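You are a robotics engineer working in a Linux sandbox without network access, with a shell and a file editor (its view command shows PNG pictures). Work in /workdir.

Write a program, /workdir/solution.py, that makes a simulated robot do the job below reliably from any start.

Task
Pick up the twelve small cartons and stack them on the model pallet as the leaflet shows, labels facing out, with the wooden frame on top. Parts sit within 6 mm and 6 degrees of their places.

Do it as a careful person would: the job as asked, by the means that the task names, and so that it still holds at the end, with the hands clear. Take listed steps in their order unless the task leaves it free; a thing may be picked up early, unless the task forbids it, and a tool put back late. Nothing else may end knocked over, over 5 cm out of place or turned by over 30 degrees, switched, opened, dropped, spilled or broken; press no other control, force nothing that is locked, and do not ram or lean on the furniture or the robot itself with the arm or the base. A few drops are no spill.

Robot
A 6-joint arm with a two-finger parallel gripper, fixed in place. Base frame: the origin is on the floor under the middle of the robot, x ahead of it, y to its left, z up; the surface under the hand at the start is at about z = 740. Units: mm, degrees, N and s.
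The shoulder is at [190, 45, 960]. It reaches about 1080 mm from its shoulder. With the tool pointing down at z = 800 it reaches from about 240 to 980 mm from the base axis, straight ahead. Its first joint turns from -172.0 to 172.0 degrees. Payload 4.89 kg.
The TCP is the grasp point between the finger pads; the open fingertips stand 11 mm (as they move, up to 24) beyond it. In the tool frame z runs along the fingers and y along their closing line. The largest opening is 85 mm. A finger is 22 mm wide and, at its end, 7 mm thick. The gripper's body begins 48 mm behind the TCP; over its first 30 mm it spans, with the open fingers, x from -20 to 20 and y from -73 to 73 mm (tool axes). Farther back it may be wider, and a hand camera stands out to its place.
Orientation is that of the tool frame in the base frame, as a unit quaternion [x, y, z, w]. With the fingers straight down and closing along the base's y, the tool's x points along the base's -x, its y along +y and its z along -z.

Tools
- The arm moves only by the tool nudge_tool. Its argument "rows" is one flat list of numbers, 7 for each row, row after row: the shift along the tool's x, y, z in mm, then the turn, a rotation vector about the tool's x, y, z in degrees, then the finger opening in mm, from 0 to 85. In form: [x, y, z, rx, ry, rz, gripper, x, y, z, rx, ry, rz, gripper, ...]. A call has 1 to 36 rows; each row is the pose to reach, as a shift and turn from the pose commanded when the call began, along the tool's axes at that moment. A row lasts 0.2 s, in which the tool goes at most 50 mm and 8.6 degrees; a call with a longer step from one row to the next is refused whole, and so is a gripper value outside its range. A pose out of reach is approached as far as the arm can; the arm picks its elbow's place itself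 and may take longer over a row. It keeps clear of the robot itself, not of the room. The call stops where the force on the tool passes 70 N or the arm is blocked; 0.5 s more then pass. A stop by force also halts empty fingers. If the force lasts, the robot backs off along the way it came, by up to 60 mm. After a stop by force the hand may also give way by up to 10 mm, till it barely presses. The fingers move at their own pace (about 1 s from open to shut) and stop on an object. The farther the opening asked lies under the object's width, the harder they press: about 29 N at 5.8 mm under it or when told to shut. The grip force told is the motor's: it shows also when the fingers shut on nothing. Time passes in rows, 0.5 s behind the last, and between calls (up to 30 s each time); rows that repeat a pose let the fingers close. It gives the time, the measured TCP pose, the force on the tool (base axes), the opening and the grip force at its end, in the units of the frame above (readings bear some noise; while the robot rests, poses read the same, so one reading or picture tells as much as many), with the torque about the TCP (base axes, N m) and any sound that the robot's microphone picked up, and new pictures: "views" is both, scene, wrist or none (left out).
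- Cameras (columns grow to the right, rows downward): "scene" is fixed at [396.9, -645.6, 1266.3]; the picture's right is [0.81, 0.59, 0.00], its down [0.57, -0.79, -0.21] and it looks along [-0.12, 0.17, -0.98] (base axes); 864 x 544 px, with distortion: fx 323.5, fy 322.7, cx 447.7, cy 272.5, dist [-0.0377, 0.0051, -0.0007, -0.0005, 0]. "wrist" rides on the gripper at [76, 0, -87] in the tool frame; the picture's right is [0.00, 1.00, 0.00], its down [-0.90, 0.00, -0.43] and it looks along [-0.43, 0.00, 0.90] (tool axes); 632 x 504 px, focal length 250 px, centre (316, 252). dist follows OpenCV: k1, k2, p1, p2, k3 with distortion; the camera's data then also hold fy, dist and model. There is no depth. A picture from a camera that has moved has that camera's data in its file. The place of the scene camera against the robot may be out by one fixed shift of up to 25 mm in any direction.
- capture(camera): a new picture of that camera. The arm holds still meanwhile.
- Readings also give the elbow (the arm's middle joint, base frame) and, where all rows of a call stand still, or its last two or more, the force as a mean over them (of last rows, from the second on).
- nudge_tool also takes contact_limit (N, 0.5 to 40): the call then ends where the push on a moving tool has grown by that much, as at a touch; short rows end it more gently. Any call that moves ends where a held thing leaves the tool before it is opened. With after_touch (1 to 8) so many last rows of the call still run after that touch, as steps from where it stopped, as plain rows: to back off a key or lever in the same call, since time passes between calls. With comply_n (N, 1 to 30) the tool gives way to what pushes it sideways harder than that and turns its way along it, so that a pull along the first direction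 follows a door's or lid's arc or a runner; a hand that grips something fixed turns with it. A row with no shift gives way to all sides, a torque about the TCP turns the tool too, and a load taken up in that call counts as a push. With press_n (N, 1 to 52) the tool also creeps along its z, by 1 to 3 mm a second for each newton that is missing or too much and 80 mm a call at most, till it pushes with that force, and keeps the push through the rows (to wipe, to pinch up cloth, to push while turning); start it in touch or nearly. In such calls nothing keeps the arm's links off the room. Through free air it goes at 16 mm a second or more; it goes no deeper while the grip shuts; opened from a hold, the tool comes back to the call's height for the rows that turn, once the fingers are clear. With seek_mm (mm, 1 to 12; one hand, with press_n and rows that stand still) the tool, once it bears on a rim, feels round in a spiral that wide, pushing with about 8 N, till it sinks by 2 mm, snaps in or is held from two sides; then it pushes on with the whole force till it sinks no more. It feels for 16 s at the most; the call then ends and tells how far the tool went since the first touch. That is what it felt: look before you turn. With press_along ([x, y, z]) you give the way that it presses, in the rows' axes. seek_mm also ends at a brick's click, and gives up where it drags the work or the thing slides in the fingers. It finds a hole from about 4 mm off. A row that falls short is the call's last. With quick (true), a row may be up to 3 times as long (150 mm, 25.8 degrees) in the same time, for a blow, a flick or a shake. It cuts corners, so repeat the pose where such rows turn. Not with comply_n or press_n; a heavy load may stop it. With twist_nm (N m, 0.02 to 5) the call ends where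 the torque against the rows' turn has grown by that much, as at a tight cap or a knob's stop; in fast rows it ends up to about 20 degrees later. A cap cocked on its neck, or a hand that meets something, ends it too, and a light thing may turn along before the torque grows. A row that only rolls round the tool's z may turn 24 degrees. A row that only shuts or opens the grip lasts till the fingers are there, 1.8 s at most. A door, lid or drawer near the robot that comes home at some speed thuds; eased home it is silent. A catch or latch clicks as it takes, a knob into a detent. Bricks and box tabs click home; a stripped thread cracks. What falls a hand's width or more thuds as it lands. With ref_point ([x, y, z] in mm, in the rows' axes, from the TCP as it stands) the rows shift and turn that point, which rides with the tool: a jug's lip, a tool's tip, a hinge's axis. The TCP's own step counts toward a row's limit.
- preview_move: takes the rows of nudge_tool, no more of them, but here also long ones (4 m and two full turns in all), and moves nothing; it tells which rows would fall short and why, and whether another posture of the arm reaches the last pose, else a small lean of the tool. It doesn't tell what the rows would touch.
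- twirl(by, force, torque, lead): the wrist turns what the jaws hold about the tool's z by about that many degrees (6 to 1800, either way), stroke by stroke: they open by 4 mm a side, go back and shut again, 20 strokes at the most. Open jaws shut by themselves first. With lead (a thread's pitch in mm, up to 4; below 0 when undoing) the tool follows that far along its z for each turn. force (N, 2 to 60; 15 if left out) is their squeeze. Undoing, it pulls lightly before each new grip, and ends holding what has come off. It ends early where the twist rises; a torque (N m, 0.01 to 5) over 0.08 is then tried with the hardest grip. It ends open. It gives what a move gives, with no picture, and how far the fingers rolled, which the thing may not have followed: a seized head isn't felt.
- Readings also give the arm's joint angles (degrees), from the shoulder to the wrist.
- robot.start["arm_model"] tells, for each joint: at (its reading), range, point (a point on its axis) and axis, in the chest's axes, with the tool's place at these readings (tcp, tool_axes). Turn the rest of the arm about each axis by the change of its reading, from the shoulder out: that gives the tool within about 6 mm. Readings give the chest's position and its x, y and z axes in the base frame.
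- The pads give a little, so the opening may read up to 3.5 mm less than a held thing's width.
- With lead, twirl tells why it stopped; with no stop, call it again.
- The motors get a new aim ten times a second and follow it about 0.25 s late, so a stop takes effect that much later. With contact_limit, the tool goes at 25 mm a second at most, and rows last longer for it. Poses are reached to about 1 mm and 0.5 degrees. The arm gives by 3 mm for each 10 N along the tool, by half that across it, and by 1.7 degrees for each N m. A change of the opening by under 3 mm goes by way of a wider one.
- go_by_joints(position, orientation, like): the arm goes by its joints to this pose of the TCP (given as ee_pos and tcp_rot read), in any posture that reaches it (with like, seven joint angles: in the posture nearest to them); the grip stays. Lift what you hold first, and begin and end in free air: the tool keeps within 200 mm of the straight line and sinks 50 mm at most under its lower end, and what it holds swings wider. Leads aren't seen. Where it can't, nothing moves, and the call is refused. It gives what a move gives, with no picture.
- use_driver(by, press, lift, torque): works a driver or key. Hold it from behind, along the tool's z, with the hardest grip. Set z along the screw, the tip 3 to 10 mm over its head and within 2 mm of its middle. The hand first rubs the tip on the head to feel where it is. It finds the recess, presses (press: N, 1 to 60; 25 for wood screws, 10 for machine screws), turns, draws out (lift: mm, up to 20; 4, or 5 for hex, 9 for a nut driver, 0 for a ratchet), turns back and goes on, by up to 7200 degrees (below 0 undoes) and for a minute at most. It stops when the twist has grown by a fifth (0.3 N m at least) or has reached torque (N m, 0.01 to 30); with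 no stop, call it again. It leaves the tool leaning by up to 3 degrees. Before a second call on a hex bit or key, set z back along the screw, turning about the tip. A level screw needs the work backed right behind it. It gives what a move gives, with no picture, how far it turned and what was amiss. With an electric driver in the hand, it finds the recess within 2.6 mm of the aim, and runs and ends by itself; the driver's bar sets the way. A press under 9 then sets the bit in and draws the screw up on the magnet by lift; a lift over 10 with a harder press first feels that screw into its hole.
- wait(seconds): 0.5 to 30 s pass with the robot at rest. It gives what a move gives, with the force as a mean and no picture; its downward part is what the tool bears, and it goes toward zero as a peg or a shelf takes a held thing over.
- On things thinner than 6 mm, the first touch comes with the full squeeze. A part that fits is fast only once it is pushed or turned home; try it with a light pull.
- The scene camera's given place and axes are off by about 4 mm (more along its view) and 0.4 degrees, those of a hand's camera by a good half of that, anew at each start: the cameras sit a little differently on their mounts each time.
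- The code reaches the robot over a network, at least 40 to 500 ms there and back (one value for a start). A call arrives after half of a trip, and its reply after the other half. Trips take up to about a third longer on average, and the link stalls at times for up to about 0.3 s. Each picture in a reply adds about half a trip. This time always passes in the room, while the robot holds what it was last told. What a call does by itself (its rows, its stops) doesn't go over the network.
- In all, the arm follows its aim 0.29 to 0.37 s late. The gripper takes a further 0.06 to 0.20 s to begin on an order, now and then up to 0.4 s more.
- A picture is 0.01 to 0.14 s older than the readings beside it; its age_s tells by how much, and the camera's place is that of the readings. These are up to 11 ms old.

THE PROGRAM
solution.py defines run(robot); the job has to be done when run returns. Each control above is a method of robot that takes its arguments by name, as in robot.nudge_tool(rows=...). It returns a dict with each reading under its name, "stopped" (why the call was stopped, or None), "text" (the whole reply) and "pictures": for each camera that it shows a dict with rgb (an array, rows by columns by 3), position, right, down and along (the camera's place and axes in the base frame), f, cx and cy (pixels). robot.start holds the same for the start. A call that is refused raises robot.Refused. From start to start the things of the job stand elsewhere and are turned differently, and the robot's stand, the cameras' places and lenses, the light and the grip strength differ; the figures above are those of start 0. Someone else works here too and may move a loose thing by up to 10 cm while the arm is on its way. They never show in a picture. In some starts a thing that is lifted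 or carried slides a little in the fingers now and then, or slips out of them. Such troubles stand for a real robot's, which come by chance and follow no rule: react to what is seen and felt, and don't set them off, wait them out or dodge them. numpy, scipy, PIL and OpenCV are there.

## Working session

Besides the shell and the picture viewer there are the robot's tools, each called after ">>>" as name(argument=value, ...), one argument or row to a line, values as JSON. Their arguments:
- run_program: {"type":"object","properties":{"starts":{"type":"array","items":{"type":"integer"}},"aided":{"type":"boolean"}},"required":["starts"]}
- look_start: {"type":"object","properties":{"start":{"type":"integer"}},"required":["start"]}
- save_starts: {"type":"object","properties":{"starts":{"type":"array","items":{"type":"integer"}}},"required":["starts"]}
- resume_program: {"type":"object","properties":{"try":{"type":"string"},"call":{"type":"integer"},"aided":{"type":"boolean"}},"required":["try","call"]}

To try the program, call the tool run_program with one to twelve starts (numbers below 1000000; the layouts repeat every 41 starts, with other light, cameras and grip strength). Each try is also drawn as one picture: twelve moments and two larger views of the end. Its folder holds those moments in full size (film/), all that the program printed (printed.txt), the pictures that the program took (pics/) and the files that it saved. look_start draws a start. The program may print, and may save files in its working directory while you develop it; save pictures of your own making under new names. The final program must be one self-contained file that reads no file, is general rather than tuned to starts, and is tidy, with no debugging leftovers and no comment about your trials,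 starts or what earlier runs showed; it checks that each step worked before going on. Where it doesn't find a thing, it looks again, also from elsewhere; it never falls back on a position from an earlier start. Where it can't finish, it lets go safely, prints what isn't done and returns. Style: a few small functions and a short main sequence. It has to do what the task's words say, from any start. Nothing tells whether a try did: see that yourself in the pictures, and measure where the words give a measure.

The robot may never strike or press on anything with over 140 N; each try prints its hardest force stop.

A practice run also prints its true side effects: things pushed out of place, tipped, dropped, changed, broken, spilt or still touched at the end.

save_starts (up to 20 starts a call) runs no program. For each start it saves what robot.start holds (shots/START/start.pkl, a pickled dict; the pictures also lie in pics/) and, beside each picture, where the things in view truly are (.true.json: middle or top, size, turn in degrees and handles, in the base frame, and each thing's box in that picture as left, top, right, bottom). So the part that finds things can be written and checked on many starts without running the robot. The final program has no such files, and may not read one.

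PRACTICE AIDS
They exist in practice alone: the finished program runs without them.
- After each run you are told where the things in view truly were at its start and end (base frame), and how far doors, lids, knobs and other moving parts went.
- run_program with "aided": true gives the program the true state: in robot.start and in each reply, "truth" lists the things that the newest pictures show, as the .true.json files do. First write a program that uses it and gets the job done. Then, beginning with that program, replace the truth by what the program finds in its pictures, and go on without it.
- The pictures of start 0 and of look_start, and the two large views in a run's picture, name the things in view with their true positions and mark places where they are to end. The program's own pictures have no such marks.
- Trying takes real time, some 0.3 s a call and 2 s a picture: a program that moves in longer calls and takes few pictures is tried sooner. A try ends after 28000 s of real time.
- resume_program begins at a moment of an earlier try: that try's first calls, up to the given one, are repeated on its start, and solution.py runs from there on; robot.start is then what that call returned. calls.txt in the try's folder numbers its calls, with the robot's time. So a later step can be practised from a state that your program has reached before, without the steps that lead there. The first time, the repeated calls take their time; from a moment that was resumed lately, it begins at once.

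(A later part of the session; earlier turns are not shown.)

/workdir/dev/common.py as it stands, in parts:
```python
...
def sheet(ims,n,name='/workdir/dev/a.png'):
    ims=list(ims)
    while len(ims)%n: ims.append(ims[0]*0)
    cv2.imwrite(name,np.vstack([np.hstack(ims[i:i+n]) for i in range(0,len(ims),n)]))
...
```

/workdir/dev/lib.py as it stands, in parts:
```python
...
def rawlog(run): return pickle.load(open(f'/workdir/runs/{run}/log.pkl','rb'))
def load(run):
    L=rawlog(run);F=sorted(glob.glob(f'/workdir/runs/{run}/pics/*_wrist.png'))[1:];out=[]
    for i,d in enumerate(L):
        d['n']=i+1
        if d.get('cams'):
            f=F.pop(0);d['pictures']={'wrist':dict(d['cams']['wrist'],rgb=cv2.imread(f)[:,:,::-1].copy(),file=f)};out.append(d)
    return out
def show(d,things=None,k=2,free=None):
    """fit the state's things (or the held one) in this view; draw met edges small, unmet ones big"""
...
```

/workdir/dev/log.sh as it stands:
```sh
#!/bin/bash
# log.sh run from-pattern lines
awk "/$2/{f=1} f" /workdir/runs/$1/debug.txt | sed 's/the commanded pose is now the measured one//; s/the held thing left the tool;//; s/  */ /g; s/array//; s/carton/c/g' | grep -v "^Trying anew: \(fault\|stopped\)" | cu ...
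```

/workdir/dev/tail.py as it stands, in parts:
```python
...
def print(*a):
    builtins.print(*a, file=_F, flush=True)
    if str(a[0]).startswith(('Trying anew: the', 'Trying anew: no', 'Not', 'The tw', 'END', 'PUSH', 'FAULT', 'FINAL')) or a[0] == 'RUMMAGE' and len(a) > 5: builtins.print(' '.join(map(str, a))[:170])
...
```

```bash
cd /workdir; dev/log.sh 016_start24 'FAULT 275' 22; echo; dev/log.sh 016_start22 'FAULT 84' 75 | grep -v "^ held.*tilt [01]/[012] *$"
```

```text
FAULT 275 10 r 70
RUMMAGE 285 3 20s c
RUMMAGE 292 3 26s c [ 298. -676. 764.] [ 0. 1. -0.] err [ 0. -0.5 -1. ] 0.4 tilt 90/92
RUMMAGE 292 3 26s c
RUMMAGE 299 3 16s c
RUMMAGE 306 3 7s c
RUMMAGE 313 3 20s c
RUMMAGE 320 3 26s c
 look 327 LOST ?[ 298. -676.5 764. ] 
 look 329 LOST back[ 298. -676.5 764. ] 
PICK 353 1089.3 c [ 294.5 -685. 773.2 67.4 45. ] 61 [ 0. -0. 13.] err [ 0. -0.5 -1. ] 0.4 tilt 90/92
 held 359 [0. 0. 0.] 0.0 err [-0.1 -0.7 0.3] 28.7 tilt 90/90 DOUBT
 put 364 True seen off [0.8 3.3 0. ] 3.7 grain 1.0 place err [ 0.7 -0. -1.2] 1.0 tilt 90/90
PICK 366 1124.1 c [ 321.8 -845.6 801.8 -1.2 0. ] 68 [ 0. 0. 13.] err [-0.2 0.4 -1.2] -0.2 tilt 90/90
 held 372 [-0.6 0. 1.1] 0.4 err [-0.7 0. -2.2] 24.2 tilt 90/89 
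 put 377 True seen off [0.4 0.2 0. ] 0.5 grain 0.8 place err [-0.4 -0. -1.2] -90.0 tilt 90/90
PICK 380 1162.3 c [ 380.2 -680.9 798. 179.5 45. ] 68 [ 0. -0. 13.] err [ 0. 0.2 -1.2] -90.5 tilt 90/90
 held 386 [ 3. 2.4 -3.7] 1.7 err [4.2 1.1 0.5] 0.2 tilt 1/2 
 put 391 True seen off [-3.2 -0. 0. ] 0.0 grain 1.0 place err [ 3.5 0.9 -1.2] 0.0 tilt 0/0
PICK 393 1221.3 c [ 138.7 -762.6 772.8 72.1 0. ] 68 [ 0. 0. 13.] err [-0.3 0.4 -1.2] 0.1 tilt 0/0
 held 399 [-2.3 0.1 1.8] 1.1 err [-1.4 1.1 -3.2] 0.3 tilt 0/1 
 put 404 True seen off [ 1.5 -1.6 0. ] 0.1 grain 0.8 place err [-1.9 1.8 -1.2] 0.0 tilt 0/0

FAULT 84 3 r 68
RUMMAGE 94 3 25s c
RUMMAGE 101 3 25s c [ 410. -368. 759.] [-0. -0. -1.] err [ 1.1 0.2 -2.2] 0.0 tilt 180/180
PICK 103 292.6 c [ 362.6 -487.4 771.5 189.4 0. ] 68 [20. 0. 13.] err [ 0.9 1.4 -2.5] 0.4 tilt 0/0
 put 114 True seen off [ 0.6 -0.9 0. ] 0.2 grain 0.8 place err [-0.6 1.3 -2.5] 0.1 tilt 0/0
PICK 117 328.7 c [ 411.1 -368.6 768. -37.2 45. ] 68 [-7.1 0. 6. ] err [ 1.5 -0.1 -2.2] -0.2 tilt 180/180
 held 123 [-0.6 -0.7 0.7] 5.7 err [-1.5 1. -0.3] 7.9 tilt 92/95 
 put 128 True seen off [-1.6 0.4 0. ] 1.2 grain 1.2 place err [ 1.7 0.9 -2.5] 142.0 tilt 90/90
PICK 130 361.2 c [ 475.7 -351.8 796.7 -1.1 45. ] 68 [ 0. 0. 13.] err [ 0.9 1. -2.5] 140.9 tilt 90/90
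 held 136 [20.3 1.3 21.4] 27.3 err [ -0.6 -2.4 -27.1] 0.3 tilt 1/28 
 put 136 False
 held 138 [0. 0. 0.] 0.0 err [ 23.4 -1.5 -14.7] -1.1 tilt 61/90 DOUBT
 look 143 LOST c[ 341.4 -489.5 787.5] NEW c[ 366.9 -487.6 758.5] err [ 0.9 0.4 -2.5] -0.2 tilt 0/0 
 put 143 True seen off [ 25.5 1.9 -29. ] 90.0 grain 0.9 place err [-24.6 -1.5 26.5] 0.0 tilt 0/90
PICK 145 398.9 c [ 366.9 -487.6 771.5 -0.2 0. ] 68 [ 0. 0. 13.] err [ 0.9 0.4 -2.5] -0.2 tilt 0/0
 put 156 True seen off [-0.4 0.4 0. ] 0.5 grain 0.8 place err [ 1.6 0.5 -2.5] 0.1 tilt 0/0
PICK 158 427.5 c [ 725.5 -442.4 771.5 131.6 0. ] 68 [ 0. 0. 13.] err [ 0.5 1.6 -2.5] -0.4 tilt 0/0
 # 162 437.2 pick/rise [726.7, -443.0, 870.9] 0.0 [-0.3, -0.7, -0.5] ['stopped in row 4: ']
 look 167 NEW c[ 719.8 -443.2 758.5] err [ 0.8 0.8 -2.5] 0.4 tilt 0/0 
PICK 174 464.0 c [ 719.7 -442.5 771.5 136.6 0. ] 68 [ 0. 0. 13.] err [ 0.7 1.5 -2.5] 0.6 tilt 0/0
 # 179 475.8 put/put/visit [564.1, -474.1, 939.3] 0.0 [0.9, -0.7, 1.2] ['stopped in row 8: ']
 look 184 NEW c[ 651.2 -476.9 758.5] err [ 2.2 2.1 -4.5] 0.0 tilt 4/0 
PICK 191 502.1 c [ 617.3 -277.8 771.5 170.7 0. ] 68 [ 0. 0. 13.] err [ 0.3 1.2 -2.5] -0.3 tilt 0/0
 put 203 True seen off [0.2 0.1 0. ] 0.4 grain 0.8 place err [ 0.2 1. -2.5] 0.1 tilt 0/0
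PICK 205 538.2 c [ 396. -767. 771.5 38.8 0. ] 68 [ 0. 0. 13.] err [ 1. 1. -2.5] -0.2 tilt 0/0
FAULT 212 6 r 77
RUMMAGE 222 3 36s c [ 417. -630. 788.] [ 1. -0. 0.] err [ 0.5 0.6 -2.1] 64.1 tilt 90/90
PICK 225 614.6 c [ 410.7 -637. 797.1 43.1 45. ] 68 [ 0. 0. 13.] err [ 1.5 0.3 -2.1] 62.6 tilt 90/90
 held 232 [0. 0. 0.] 0.0 err [ 0.2 -0.4 5.4] 180.0 tilt 1/0 DOUBT
 put 232 False
 held 234 [0. 0. 0.] 0.0 err [-0.1 -0.6 5. ] 179.4 tilt 1/0 DOUBT
 put 234 False
 held 236 [0. 0. 0.] 0.0 err [-0. -0.4 4.9] 179.9 tilt 1/0 DOUBT
 put 236 False
 look 243 LOST c[ 398.3 -763.7 758.5] NEW c[ 399.1 -767. 758.5] err [ 1.1 -0. -2.5] -0.0 tilt 0/0 
 put 243 True seen off [ 0.9 -3.3 0. ] 180.0 grain 1.0 place err [ 0.3 3.3 -2.5] -180.0 tilt 0/0
PICK 245 662.0 c [ 398.9 -766.9 771.5 135. 0. ] 68 [ 0. 0. 13.] err [ 0.9 0.1 -2.5] -0.0 tilt 0/0
 put 256 True seen off [0.2 0.3 0. ] 0.4 grain 0.9 place err [ 0.8 0.7 -2.5] 0.1 tilt 0/0
PICK 258 691.1 c [ 249.5 -602.3 771.5 14.6 0. ] 68 [20. -0. 13.] err [ 0.9 0.8 -2.5] 0.6 tilt 0/0
FAULT 265 7 r 123
 look 271 NEW c[ 392.5 -587.6 758.5] err [ 0.5 0.4 -4.5] -0.7 tilt 2/0 
PICK 278 738.2 c [ 363.4 -581.1 771.5 168.6 0. ] 68 [-30. -0. 13.] err [ 0.8 1. -4.5] -0.4 tilt 2/0
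 held 284 [-1.1 0.7 -0.4] 1.7 err [ 1.4 -0.8 -3.9] -0.6 tilt 2/2 
 put 289 True seen off [-0.8 1.5 0. ] 0.0 grain 1.0 place err [ 1.1 0.2 -2.5] 0.1 tilt 0/0
PICK 291 767.9 c [ 402.5 -870. 771.1 233.1 15. ] 68 [29. -0. 20.8] err [ 0.5 0.3 -2.5] 0.1 tilt 0/0
 held 298 [-0.5 -1. 6.4] 10.0 err [ 0. 1.2 -3.6] -0.0 tilt 8/10 
 put 303 True seen off [-0. -1.3 0. ] 0.5 grain 0.8 place err [ 0.8 1.3 -2.5] 0.1 tilt 0/0
PICK 305 805.8 c [ 250.8 -784.5 771.5 40.9 0. ] 68 [-10. -0. 13.] err [ 1.3 0.9 -2.5] -0.1 tilt 0/0
 # 309 815.6 pick/rise [250.7, -785.1, 873.5] 0.0 [0.5, 0.1, -0.6] ['stopped in row 4: ']
 look 314 NEW c[ 243.6 -791.8 758.5] err [ 0.6 1.2 -2.5] 0.1 tilt 0/0 
PICK 321 842.5 c [ 250.5 -785.2 771.5 221.1 0. ] 68 [10. -0. 13.] err [-0.1 1.2 -2.5] 0.1 tilt 0/0
 put 332 True seen off [-0.6 -0.3 0. ] 0.2 grain 0.8 place err [ 0.9 1. -2.5] 0.1 tilt 0/0
PICK 335 877.2 c [ 181.1 -739.7 771.5 58.2 0. ] 68 [ 0. 0. 13.] err [ 1.1 1.3 -2.5] 0.2 tilt 0/0
 put 346 True seen off [ 0.6 -0.8 0. ] 0.2 grain 0.8 place err [ 0.5 1.9 -2.5] 0.1 tilt 0/0
PUSH 348 911.1 c [ 650.7 -483.7 806.1 51.1 -20. ] 85 [-14.4 88.8 0. ] err [ 2. 2.8 -4.5] -0.1 tilt 4/0
 look 355 NEW c[ 636.8 -396.7 758.5] err [ 0.8 1.3 -2.5] 0.2 tilt 0/0 
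PICK 357 933.8 c [ 622.8 -382.4 771.5 134.2 0. ] 68 [-20. 0. 13.] err [ 0.8 1.3 -2.5] 0.2 tilt 0/0
 put 368 True seen off [0.7 0.2 0. ] 0.2 grain 0.9 place err [ 0.4 1.3 -2.5] 0.1 tilt 0/0
PICK 370 964.5 frame [ 927.4 -230. 765.5 143.3 0. ] 42 [ -0. -64. 20.] err [ 1.1 0.7 -2.5] 0.3 tilt 0/0
 put 381 True seen off [ 1.7 -0. 0. ] 0.1 grain 0.9 place err [-0.3 1.1 -2.5] 0.1 tilt 0/0
The twelve cs and the frame are stacked.
END 382 990.8 real 1245 cpu 154
```

```bash
cd /workdir/dev; cat > t15.py <<'E'
from lib import *
ims=[]
for run,n in [('016_start22',136),('015_start12',251),('016_start22',232)]:
    d={d['n']:d for d in load(run)}[n];ims.append(show(d,k=2)[:900,200:1064])
    raw=rawlog(run);d['state']=raw[n]['state'];ims.append(show(d,k=2)[:900,200:1064])
sheet([cv2.resize(i,None,fx=.7,fy=.7) for i in ims[:4]],2)
E
python t15.py
```

```text
136 carton [ 591.54 -545.66  925.3 ] m0.33 s0.82 ginf ['32:0.84', '13:0.00', '8:1.00']
136 carton [ 591.83 -551.45  899.34] m0.87 s0.81 ginf ['32:0.85', '8:1.00']
251 carton [ 399.12 -445.36  927.68] m0.41 s0.76 ginf ['31:0.90', '5:0.00', '8:1.00']
251 carton [ 400.74 -445.61  901.34] m1.00 s0.78 ginf ['10:1.00', '8:1.00']
232 carton [ 482.42 -515.74  920.02] m0.41 s0.79 ginf ['26:0.50', '13:0.31', '8:0.88']
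232 carton [ 482.42 -515.74  920.02] m0.41 s0.79 ginf ['26:0.50', '13:0.31', '8:0.88']
```

View /workdir/dev/a.png

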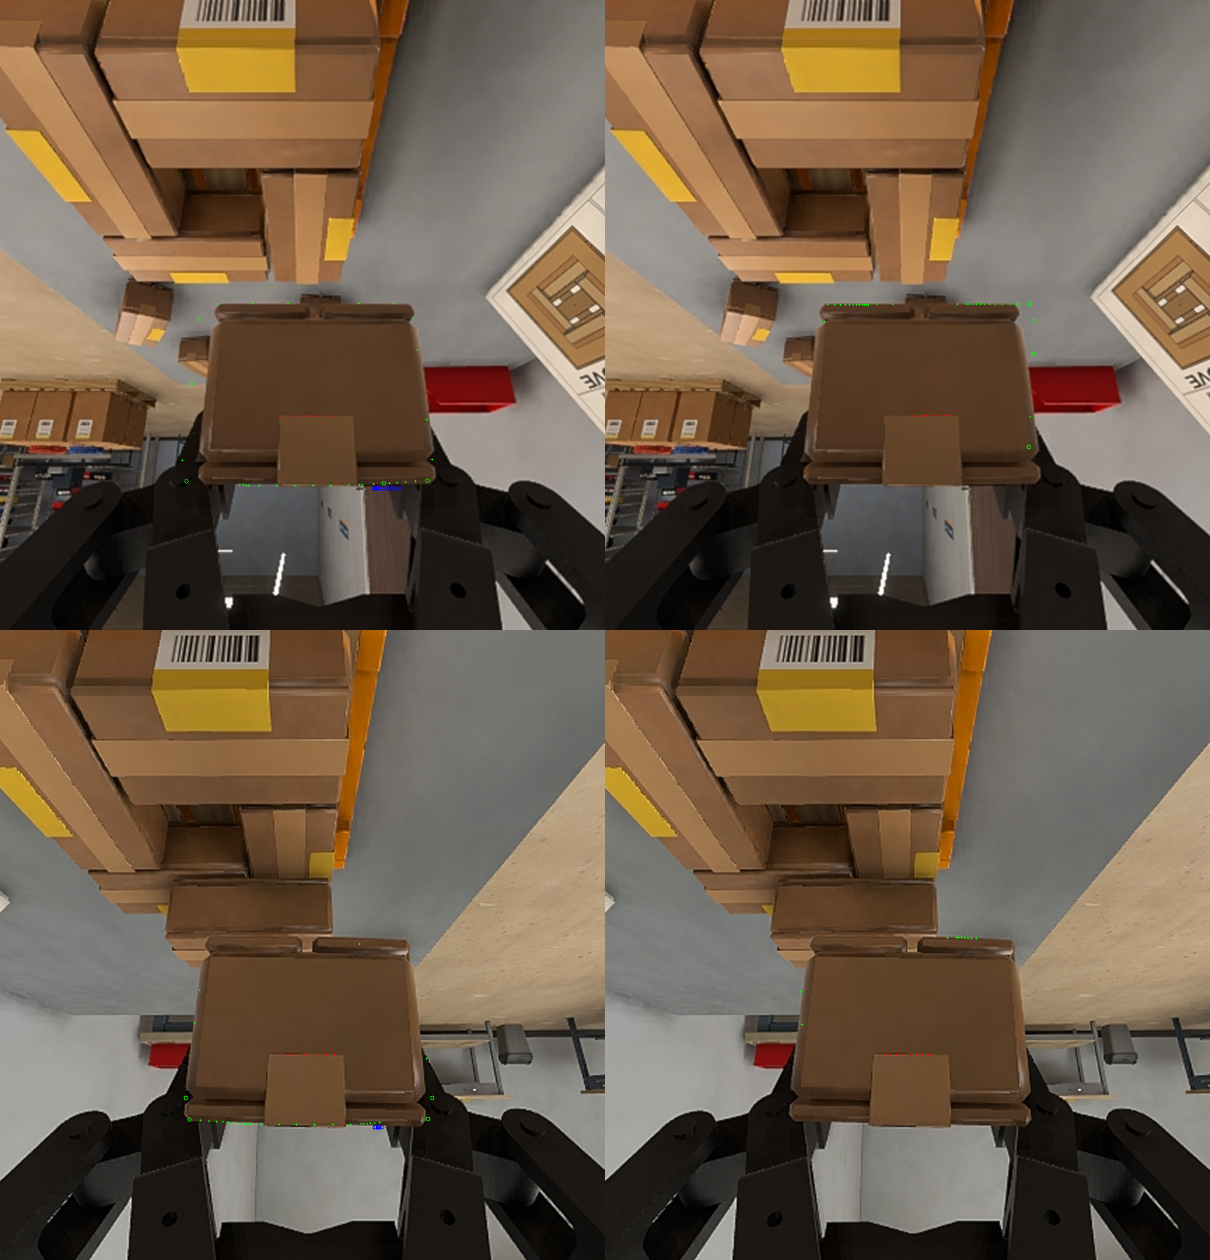

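```bash
cd /workdir; for r in 015_start7 015_start11 015_start12 015_start13 016_start14 016_start15 016_start16 016_start17 016_start20 016_start21 016_start22 016_start24; do echo "== $r"; awk '/^PICK/{p=$0} /^FAULT/{print "  F", $2, substr(p,1,48)} /# .*left the tool/{print "  S", $2, $4, substr(p,1,48), ($0 ~ /thud/ ? "thud" : "")} ' runs/$r/debug.txt; done; grep -n "thud" runs/016_start22/debug.txt runs/016_start14/debug.txt runs/016_start17/debug.txt | cut -c1-220
```

```text
== 015_start7
  S 130 put/put/visit PICK 125 318.5 carton [ 435.4 -196.2  772.   136 thud
  F 163 PICK 156 395.0 carton [ 336.5 -726.6  772.   -43
  S 254 put/put PICK 249 631.0 carton [ 706.9 -183.5  772.   130 thud
  S 287 pick/rise PICK 283 728.3 carton [ 642.7 -252.9  772.   311 
  S 350 pick/rise PICK 346 906.9 carton [ 433.6 -194.9  772.   179 
  S 400 pick/rise PICK 396 1045.8 carton [ 432.9 -199.9  772.   17 
  F 447 PICK 440 1158.3 frame [ 645.6 -119.4  766.   214
== 015_start11
  F 106 PICK 99 204.2 carton [ 580.4 -185.   771.6   78.
  F 139 PICK 132 295.7 carton [ 340.1 -721.   771.6    9
  F 198 PICK 191 417.3 carton [ 226.  -654.6  771.6   50
  S 233 pick/rise PICK 229 530.2 carton [ 278.4 -502.5  796.8   -1 
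  S 277 pick/rise PICK 273 646.1 carton [ 163.7 -590.   771.6  248 
== 015_start12
  F 57 PICK 50 112.3 carton [ 384.9 -648.4  772.1   57.
  F 144 PICK 137 320.3 carton [ 228.4 -526.6  772.1  133
  F 181 PICK 174 419.2 carton [ 718.1 -414.   772.1  107
== 015_start13
  F 54 PICK 47 101.4 carton [ 625.9 -216.5  772.9  226.
  F 99 PICK 92 190.2 carton [ 743.  -334.7  772.9  145.
  S 221 put/put/visit PICK 216 555.6 carton [ 458.7 -637.4  772.9  140 
  S 251 put/put/visit PICK 246 632.8 carton [ 259.2 -434.6  772.9  116 thud
  F 310 PICK 303 755.6 carton [ 874.7 -253.1  772.9   96
== 016_start14
  F 58 PICK 51 119.2 carton [ 720.5 -492.5  772.1   69.
  F 129 PICK 122 295.2 carton [ 268.7 -493.7  772.1  -28
  F 188 PICK 181 454.4 carton [ 375.1 -649.2  772.1   51
== 016_start15
  F 66 PICK 59 127.5 carton [ 296.3 -560.6  771.5   63.
  F 177 PICK 170 362.0 carton [ 128.8 -550.7  771.5  -71
  F 210 PICK 203 436.9 carton [ 368.8 -839.2  771.5  217
== 016_start16
  F 84 PICK 77 169.9 carton [ 775.7 -498.8  771.8   46.
  F 158 PICK 151 399.3 carton [ 749.9 -375.6  771.8   86
  S 237 pick/rise PICK 233 615.9 carton [ 350.4 -478.3  771.8  127 
  S 311 put/put PICK 306 778.1 carton [ 188.8 -778.9  771.8  105 thud
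  S 327 pick/rise PICK 323 814.9 carton [ 279.6 -725.8  771.8  132 
  S 343 pick/rise PICK 339 848.1 carton [ 284.8 -731.6  771.8  131 
== 016_start17
  F 105 PICK 98 223.8 carton [ 321.8 -458.4  772.1   52.
  F 150 PICK 143 332.3 carton [709.7 -60.9 772.1  63.   
  F 220 PICK 213 540.3 carton [ 385.4 -769.9  772.1   66
== 016_start20
  S 49 pick/rise PICK 45 93.8 carton [ 506.  -655.3  771.3   39.2 
  F 69 PICK 62 130.7 carton [ 505.3 -656.3  771.3   39.
  F 104 PICK 97 231.4 carton [ 487.6 -665.   771.3   60.
  F 175 PICK 168 408.4 carton [ 783.4 -419.4  771.3  104
== 016_start21
  S 76 pick/rise PICK 72 176.8 carton [ 246.3 -535.1  772.2  217. 
  F 109 PICK 102 248.5 carton [ 460.5 -754.6  772.2    5
  S 126 pick/rise PICK 122 323.3 carton [ 455.1 -736.3  773.2    6 
  S 156 pick/rise PICK 152 430.8 carton [ 463.  -753.6  801.2  135 
  F 243 PICK 236 664.3 carton [ 259.5 -867.9  772.2   92
  F 344 PICK 337 1004.6 frame [ 781.2 -191.1  766.2   49
== 016_start22
  S 23 pick/rise PICK 19 47.7 carton [ 687.7 -599.7  771.5  237.4 
  F 84 PICK 77 186.6 carton [ 492.5 -367.6  771.5  118.
  S 162 pick/rise PICK 158 427.5 carton [ 725.5 -442.4  771.5  131 
  S 179 put/put/visit PICK 174 464.0 carton [ 719.7 -442.5  771.5  136 
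  F 212 PICK 205 538.2 carton [ 396.  -767.   771.5   38
  F 265 PICK 258 691.1 carton [ 249.5 -602.3  771.5   14
  S 309 pick/rise PICK 305 805.8 carton [ 250.8 -784.5  771.5   40 
== 016_start24
  F 60 PICK 53 120.1 carton [ 212.2 -414.9  772.8  143.
  F 200 PICK 193 442.7 carton [  60.2 -571.6  772.8  -33
  F 275 PICK 268 749.8 carton [ 322.3 -846.9  772.8  124
runs/016_start14/debug.txt:19:  # 57 132.9 put/put [588.7, -446.4, 900.2] 63.1 [0.1, 0.2, -0.3] ['heard: thud']
runs/016_start17/debug.txt:29:  # 104 239.5 put/put [502.4, -433.7, 950.4] 63.1 [0.1, -0.2, -0.1] ['heard: thud']
```

```bash
cd /workdir/dev; python - <<'E'
import pickle,numpy as np
for run,ns in [('016_start14',[57,128,187]),('016_start15',[65,176,209]),('016_start17',[104,149,219]),('016_start22',[83,162,179,211,264,350,351,352,353]),('015_start12',[56,143,180])]:
    L=pickle.load(open(f'/workdir/runs/{run}/log.pkl','rb'))
    for n in ns:
        d=L[n-1];print(run,n,d['tag'],d['time_s'],np.array(d['ee_pos']),d['opening'],len(d['args'].get('rows',[]))//7,d['stopped'],[l for l in d['text'].split('\n') if 'heard' in l], d['force'])
E
cat ../runs/016_start22/printed.txt | tail -5; ls ../runs/016_start22
```

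```text
016_start14 57 put/put 132.9 [ 588.7 -446.4  900.2] 63.1 9 None ['heard: thud'] [0.1, 0.2, -0.3]
016_start14 128 put/put 310.6 [ 471.4 -445.9  955. ] 63.4 9 None [] [-0.1, 0.3, 0.2]
016_start14 187 put/put 468.6 [ 490.7 -516.4  942.1] 63.2 9 None [] [-0.8, 0.3, -0.8]
016_start15 65 put/put 141.9 [ 455.4 -497.   895.7] 63.4 9 None [] [1.4, 0.6, 0.5]
016_start15 176 put/put 379.0 [ 446.9 -444.8  991.1] 63.4 9 None ['heard: thud'] [0.0, -0.2, 0.2]
016_start15 209 put/put 453.4 [ 524.3 -483.2  978.3] 63.6 9 None [] [0.0, -0.3, -0.2]
016_start17 104 put/put 239.5 [ 502.4 -433.7  950.4] 63.1 9 None ['heard: thud'] [0.1, -0.2, -0.1]
016_start17 149 put/put 348.8 [ 502.5 -380.1  974.3] 63.1 9 None [] [-0.6, -0.6, -0.5]
016_start17 219 put/put 558.7 [ 500.1 -377.6  987.1] 63.3 9 None [] [-0.6, 0.3, 0.1]
016_start22 83 put/put 201.2 [ 547.1 -518.7  912.5] 63.3 9 None [] [-0.2, -0.2, -0.8]
016_start22 162 pick/rise 437.2 [ 726.7 -443.   870.9] 0.0 4 stopped in row 4: the held thing left the tool; the commanded pose is now the measured one [] [-0.3, -0.7, -0.5]
016_start22 179 put/put/visit 475.8 [ 564.1 -474.1  939.3] 0.0 8 stopped in row 8: the held thing left the tool; the commanded pose is now the measured one [] [0.9, -0.7, 1.2]
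016_start22 211 put/put 552.7 [ 479.7 -515.1  940.7] 63.6 9 None [] [0.5, -0.6, -0.7]
016_start22 264 put/put 706.3 [ 483.6 -574.5  939.2] 63.6 9 None [] [0.2, 0.3, 0.7]
016_start22 350 push 918.3 [ 650.5 -484.3  831.1] 0.0 3 None [] [0.2, 0.4, 0.4]
016_start22 351 push 921.1 [ 651.9 -483.5  810.1] 0.0 13 stopped in row 10: the force on the tool changed by as much as was asked; the commanded pose now lies on the row's line, as far along as the tool got [] [0.7, -0.5, 0.4]
016_start22 352 push 925.1 [ 637.3 -395.7  807.8] 0.0 15 None [] [-0.1, -1.3, 3.9]
016_start22 353 push/rise 926.7 [ 636.7 -394.4  881.2] 0.0 3 None [] [0.6, -0.2, -0.3]
015_start12 56 put/put 125.4 [ 468.7 -522.7  914.4] 63.6 9 None ['heard: thud'] [0.2, -0.5, 0.0]
015_start12 143 put/put 333.6 [ 429.3 -494.4  921.9] 63.4 9 None [] [0.3, 0.3, 0.1]
015_start12 180 put/put 433.5 [ 460.8 -441.4  948.9] 63.7 9 None [] [-0.1, 1.2, 0.4]
RUMMAGE 222 3 36s c [ 417. -630.  788.] [ 1. -0.  0.] err [ 0.5  0.6 -2.1] 64.1 tilt 90/90
FAULT 265 7 r 123
PUSH 348 911.1 carton [ 650.7 -483.7  806.1   51.1  -20. ] 85 [-14.4  88.8   0. ] err [ 2.   2.8 -4.5] -0.1 tilt 4/0
The twelve cartons and the frame are stacked.
END 382 990.8 real 1245 cpu 154
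calls.txt
debug.txt
film
film.png
log.pkl
pics
printed.txt
solution.py
```

```bash
cd /workdir; head -3 runs/016_start22/calls.txt | cut -c1-200; sed -n 176,182p runs/016_start22/calls.txt | cut -c1-220; ls runs/016_start22/film; cd dev; python - <<'E'
import pickle,numpy as np,glob
for f in sorted(glob.glob('/workdir/runs/01[56]*/log.pkl')):
    L=pickle.load(open(f,'rb'))
    g=[d['grasp_force'] for d in L if d['tag'].endswith('pick/grip')]
    w=[d['opening'] for d in L if d['tag'].endswith('pick/grip')]
    fz=[d['force'][2] for d in L if d['tag'].endswith('pick/rise')]
    print(f.split('/')[-2],'grip',np.median(g),np.median(w),'fz %.2f'%np.mean(fz))
E
```

```text
1 1.5 s nudge_tool
2 3.6 s nudge_tool
3 3.9 s capture
176 469.2 s nudge_tool
177 471.4 s nudge_tool
178 473.2 s nudge_tool
179 475.8 s nudge_tool
180 477.0 s nudge_tool
181 479.0 s nudge_tool
182 480.6 s nudge_tool
00_0s.png
01_48s.png
02_72s.png
03_114s.png
04_162s.png
05_203s.png
06_329s.png
07_411s.png
08_568s.png
09_801s.png
10_892s.png
11_991s.png
015_start11 grip 39.3 49.1 fz -0.95
015_start12 grip 27.15 49.2 fz -1.19
015_start13 grip 26.15 49.150000000000006 fz -1.32
015_start14 grip 40.1 48.95 fz -0.96
015_start15 grip 27.1 49.3 fz -1.13
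015_start7 grip 33.4 49.2 fz -0.98
016_start14 grip 39.95 49.1 fz -1.14
016_start15 grip 27.0 49.2 fz -1.00
016_start16 grip 24.4 49.2 fz -0.93
016_start17 grip 37.0 49.2 fz -1.05
016_start20 grip 30.0 49.1 fz -0.82
016_start21 grip 30.8 49.1 fz -1.10
016_start22 grip 21.4 49.2 fz -1.03
016_start24 grip 40.7 48.9 fz -1.08
```

```bash
cd /workdir; ls; ls src dev; wc -l src/*; cat dev/build.sh; cat dev/tail.py
```

```text
dev
pics
runs
shots
solution.py
src
start0
dev:
a.png
a_011_start4.png
aided.py
b.png
build.sh
calls.py
common.py
ed.py
lib.py
log.sh
m_scene_0.jpg
m_scene_12.jpg
m_scene_24.jpg
m_scene_36.jpg
m_wrist_0.jpg
m_wrist_12.jpg
m_wrist_24.jpg
m_wrist_36.jpg
mont.py
o1.pkl
o1.txt
o2.pkl
o2.txt
prof.py
prof2.py
ref_014_0.pkl
ref_014_1.pkl
rum.py
rum2.py
rum3.py
rum4.py
rum5.py
rum6.py
rum7.py
rum8.py
slips.py
src_v1
src_v2
t1.py
t10.py
t11.py
t12.py
t13.py
t14.py
t15.py
t2.py
t3.py
t4.py
t5.py
t6.py
t7.py
t8.py
t9.py
tail.py

src:
1_shapes.py
2_vision.py
3_arm.py
4_cell.py
5_plan.py
6_work.py
  205 src/1_shapes.py
  222 src/2_vision.py
  110 src/3_arm.py
  236 src/4_cell.py
  155 src/5_plan.py
  153 src/6_work.py
 1081 total
#!/bin/bash
cd /workdir
for f in src/[1-6]_*.py; do cat $f; echo; done | cat -s | python -c "
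import sys,re
s=sys.stdin.read().rstrip()+'\n'
s=re.sub(r'\n+(?=(def |class |@dataclass|@cache|# -----))',r'\n\n\n',s)
s=re.sub(r'(@dataclass\(eq=False\)|@cache)\n+',r'\1\n',s)
s=re.sub(r'(?<=\n)((?:def|class) .*\n(?:(?: .*)?\n)*? .*\n)\n(?=[A-Z])',r'\1\n\n',s)
sys.stdout.write(s)" > solution.py
if [ "$1" != final ]; then cat dev/tail.py >> solution.py; echo "_ONLY_SURVEY = $([ "$1" = survey ] && echo True || echo False)" >> solution.py; echo "_FAULTS, _SEED, _CAP = ${F:-0}, ${S:-0}, ${CAP:-1500}" >> solution.py; fi
python -c "import ast;ast.parse(open('solution.py').read())"; wc -l solution.py


# ================= development wrapper
import pickle, time, traceback
np.set_printoptions(precision=1, suppress=True, linewidth=200)
_LOG = []
import builtins
_F = open('debug.txt', 'w')
_SUM = []
def print(*a):
    builtins.print(*a, file=_F, flush=True)
    if str(a[0]).startswith(('Trying anew: the', 'Trying anew: no', 'Not', 'The tw', 'END', 'PUSH', 'FAULT', 'FINAL')) or a[0] == 'RUMMAGE' and len(a) > 5: builtins.print(' '.join(map(str, a))[:170])
class _Proxy:
    def __init__(s, r):
        s.r, s.start, s.Refused, s.last = r, r.start, r.Refused, r.start
    def __getattr__(s, name):
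        def call(**k):
            r = s.last = getattr(s.r, name)(**k)
            d = {a: b for a, b in {**_C[0].arm.reading, **r}.items() if a != 'pictures'}
            d['tag'] = '/'.join(f.name for f in traceback.extract_stack()[:-1] if f.name in _NAMES)
            d['args'] = k
            d['cams'] = {c: {a: b for a, b in p.items() if a != 'rgb'} for c, p in (r.get('pictures') or {}).items()}
            c = _C[0]
            d['state'] = dict(things=[(t.shape.name, t.at, t.axes, t.grain, t.doubted) for t in c.things], mount=c.mount, table=c.table, held=c.held and (c.held.shape.name, c.held.at.copy(), c.held.axes), homes=c.homes)
            _LOG.append(d)
            if d['time_s'] > _CAP: raise RuntimeError('time cap')
            extra = [l[:140] for l in r['text'].split('\n') if any(w in l for w in ('reach', 'sound', 'thud', 'heard')) or 'stopped' in l and 'as was asked' not in l]
            if extra: print('  #', len(_LOG), r['time_s'], d['tag'], r['ee_pos'], r['opening'], r['force'], extra)
            return r
        return call
_NAMES = {'survey', 'measure_pallet', 'search', 'approach', 'pick', 'put', 'push', 'let_go', 'rise', 'grip', 'visit'}
_C = []
_init = Cell.__init__
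def _i(s, r): _init(s, r); _C[:] = [s]
Cell.__init__ = _i
def _truth(c, t):
    n = {'carton': 'small carton', 'frame': 'top frame', 'pallet': 'model pallet', 'leaflet': 'leaflet'}[t.shape.name]
    T = [x for x in c.arm.robot.last.get('truth', []) if x['name'] == n]
    if not T: return ''
    x = min(T, key=lambda x: norm(np.array(x['centre']) - t.at))
    m = 90 if t.shape is FRAME else 180 if t.shape is PALLET else 360
    return 'err %s %.1f tilt %s/%.0f' % (t.at - x['centre'] - 12 * Z * (t.shape is PALLET), (bearing(t.axes[:, 0]) - x['yaw'] + m / 2) % m - m / 2, x['tilt'], np.degrees(np.arccos(min(t.axes[2, 2], 1))))
_look = Cell.look
def _l(s, *a, **k):
    before = {t: t.at for t in s.things}; h = s.held; dbt = [t for t in s.things if t.doubted]
    try: return _look(s, *a, **k)
    finally:
        lost = ['%s%s' % (t.shape.name, t.at) for t in before if t not in s.things] + ['%s%s' % ('?' if t.doubted else 'back', t.at) for t in s.things if t.doubted != (t in dbt)]
        new = ['%s%s %s' % (t.shape.name, t.at, _truth(s, t)) for t in s.things if t not in before]
        far = ['%s%s' % (t.at, t.at - before[t]) for t in s.things if t in before and norm(t.at - before[t]) > 10]
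        if s.homes and (lost or new or far): print('  look', len(_LOG), 'LOST' * bool(lost), *lost, 'NEW' * bool(new), *new, 'MOVED' * bool(far), *far)
        elif not s.homes: print('  look', len(_LOG), s.arm.pose, 'lost', len(lost), 'new', len(new))
        if h and s.held: print('  held', len(_LOG), s.held.at - h.at, '%.1f' % offset(h, s.held)[1], _truth(s, s.held.riding_on(s.arm.hand)), 'DOUBT' * int(s.held.doubted))
Cell.look = _l
def _wrap(name):
    f = globals()[name]
    def g(cell, job, *a):
        print(name.upper(), len(_LOG), _LOG[-1]['time_s'], job.thing.shape.name, job.pose, round(job.opening), job.held.at if name == 'pick' else job.shift, _truth(cell, job.thing))
        return f(cell, job, *a)
    globals()[name] = g
_wrap('pick'); _wrap('push')
_put = put
def put(cell, place, *a):
    ok = _put(cell, place, *a)
    t = min(cell.things, key=lambda t: norm(t.at - place.at))
    print('  put', len(_LOG), ok, *(('seen off', t.at - place.at, '%.1f' % offset(t, place)[1], 'grain %.1f' % t.grain, 'place', _truth(cell, place)) if ok else ()))
    return ok
_rum = Cell.rummage
def _r(s, shape, views, middle):
    t0 = time.time(); ok = _rum(s, shape, views, middle); n = len(s.things) - ok
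    print('RUMMAGE', len(_LOG), len(views), '%.0fs' % (time.time() - t0), shape.name[0], *['%s %s %s' % (t.at.round(), t.axes[2].round(1), _truth(s, t)) for t in s.things[n:]])
    return ok
Cell.rummage = _r
_mp = measure_pallet
def measure_pallet(cell):
    _mp(cell); p = cell.all(PALLET)[0]
    print('CAL', len(_LOG), p.at, np.round(bearing(p.axes[:, 0]), 2), 'mount', np.round(cell.mount, 2).tolist(), _truth(cell, p), [len(cell.all(s)) for s in (CARTON, FRAME, LEAFLET)])
    if _ONLY_SURVEY: raise Setback('survey only')
_visit = Cell.visit
_FLT = dict(n=0, last=-9)
def _v(s, pose):
    """development only: let the held thing go over the load, to practise the recovery"""
    if s.held and _FAULTS:
        rng = _FLT.setdefault('rng', np.random.default_rng(int(abs(s.mount[0]) * 1e4) + _SEED))
        count = 12 - sum(t.shape is CARTON for t in pending(s)[1]) - (s.held.shape is CARTON)
        _FLT.setdefault('at', set(rng.choice(np.arange(1, 13), _FAULTS, replace=False)))
        p = s.all(PALLET)[0].at
        if count in _FLT['at'] and norm((pose[:3] - p)[:2]) < 110:
            _FLT['at'].remove(count)
            path = steps([s.arm.pose, *s.route(pose), pose], 20); r = rng.uniform(50, 140)
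            k = next((i for i, q in enumerate(path) if norm((q[:3] - p)[:2]) < r), len(path) - 1)
            k = max(k - 2, 0)
            if k > 3: s.arm.move(*path[:k - 3])
            hand = s.arm.hand; part = (path + [pose] * 8)[max(k - 3, 0):k + 6]; w = s.arm.reading["opening"] + 14
            rows = [[*q.at, *Rotation.from_matrix(q.axes).as_rotvec(degrees=True), w * (i >= min(k, 3))] for i, q in enumerate(hand_at(q).seen_from(hand) for q in part)]
            s.arm.reading = s.arm.robot.nudge_tool(rows=[float(x) for r_ in rows for x in r_])
            s.arm.grip(0); print('FAULT', len(_LOG), count, 'r %.0f' % r)
            raise Setback('fault')
    _visit(s, pose)
Cell.visit = _v
_run = run
def run(robot):
    t0 = time.time()
    try: _run(_Proxy(robot))
    finally:
        print('END', len(_LOG), _LOG and _LOG[-1]['time_s'], 'real %.0f cpu %.0f' % (time.time() - t0, time.process_time()))
        pickle.dump(_LOG, open('log.pkl', 'wb'))
```

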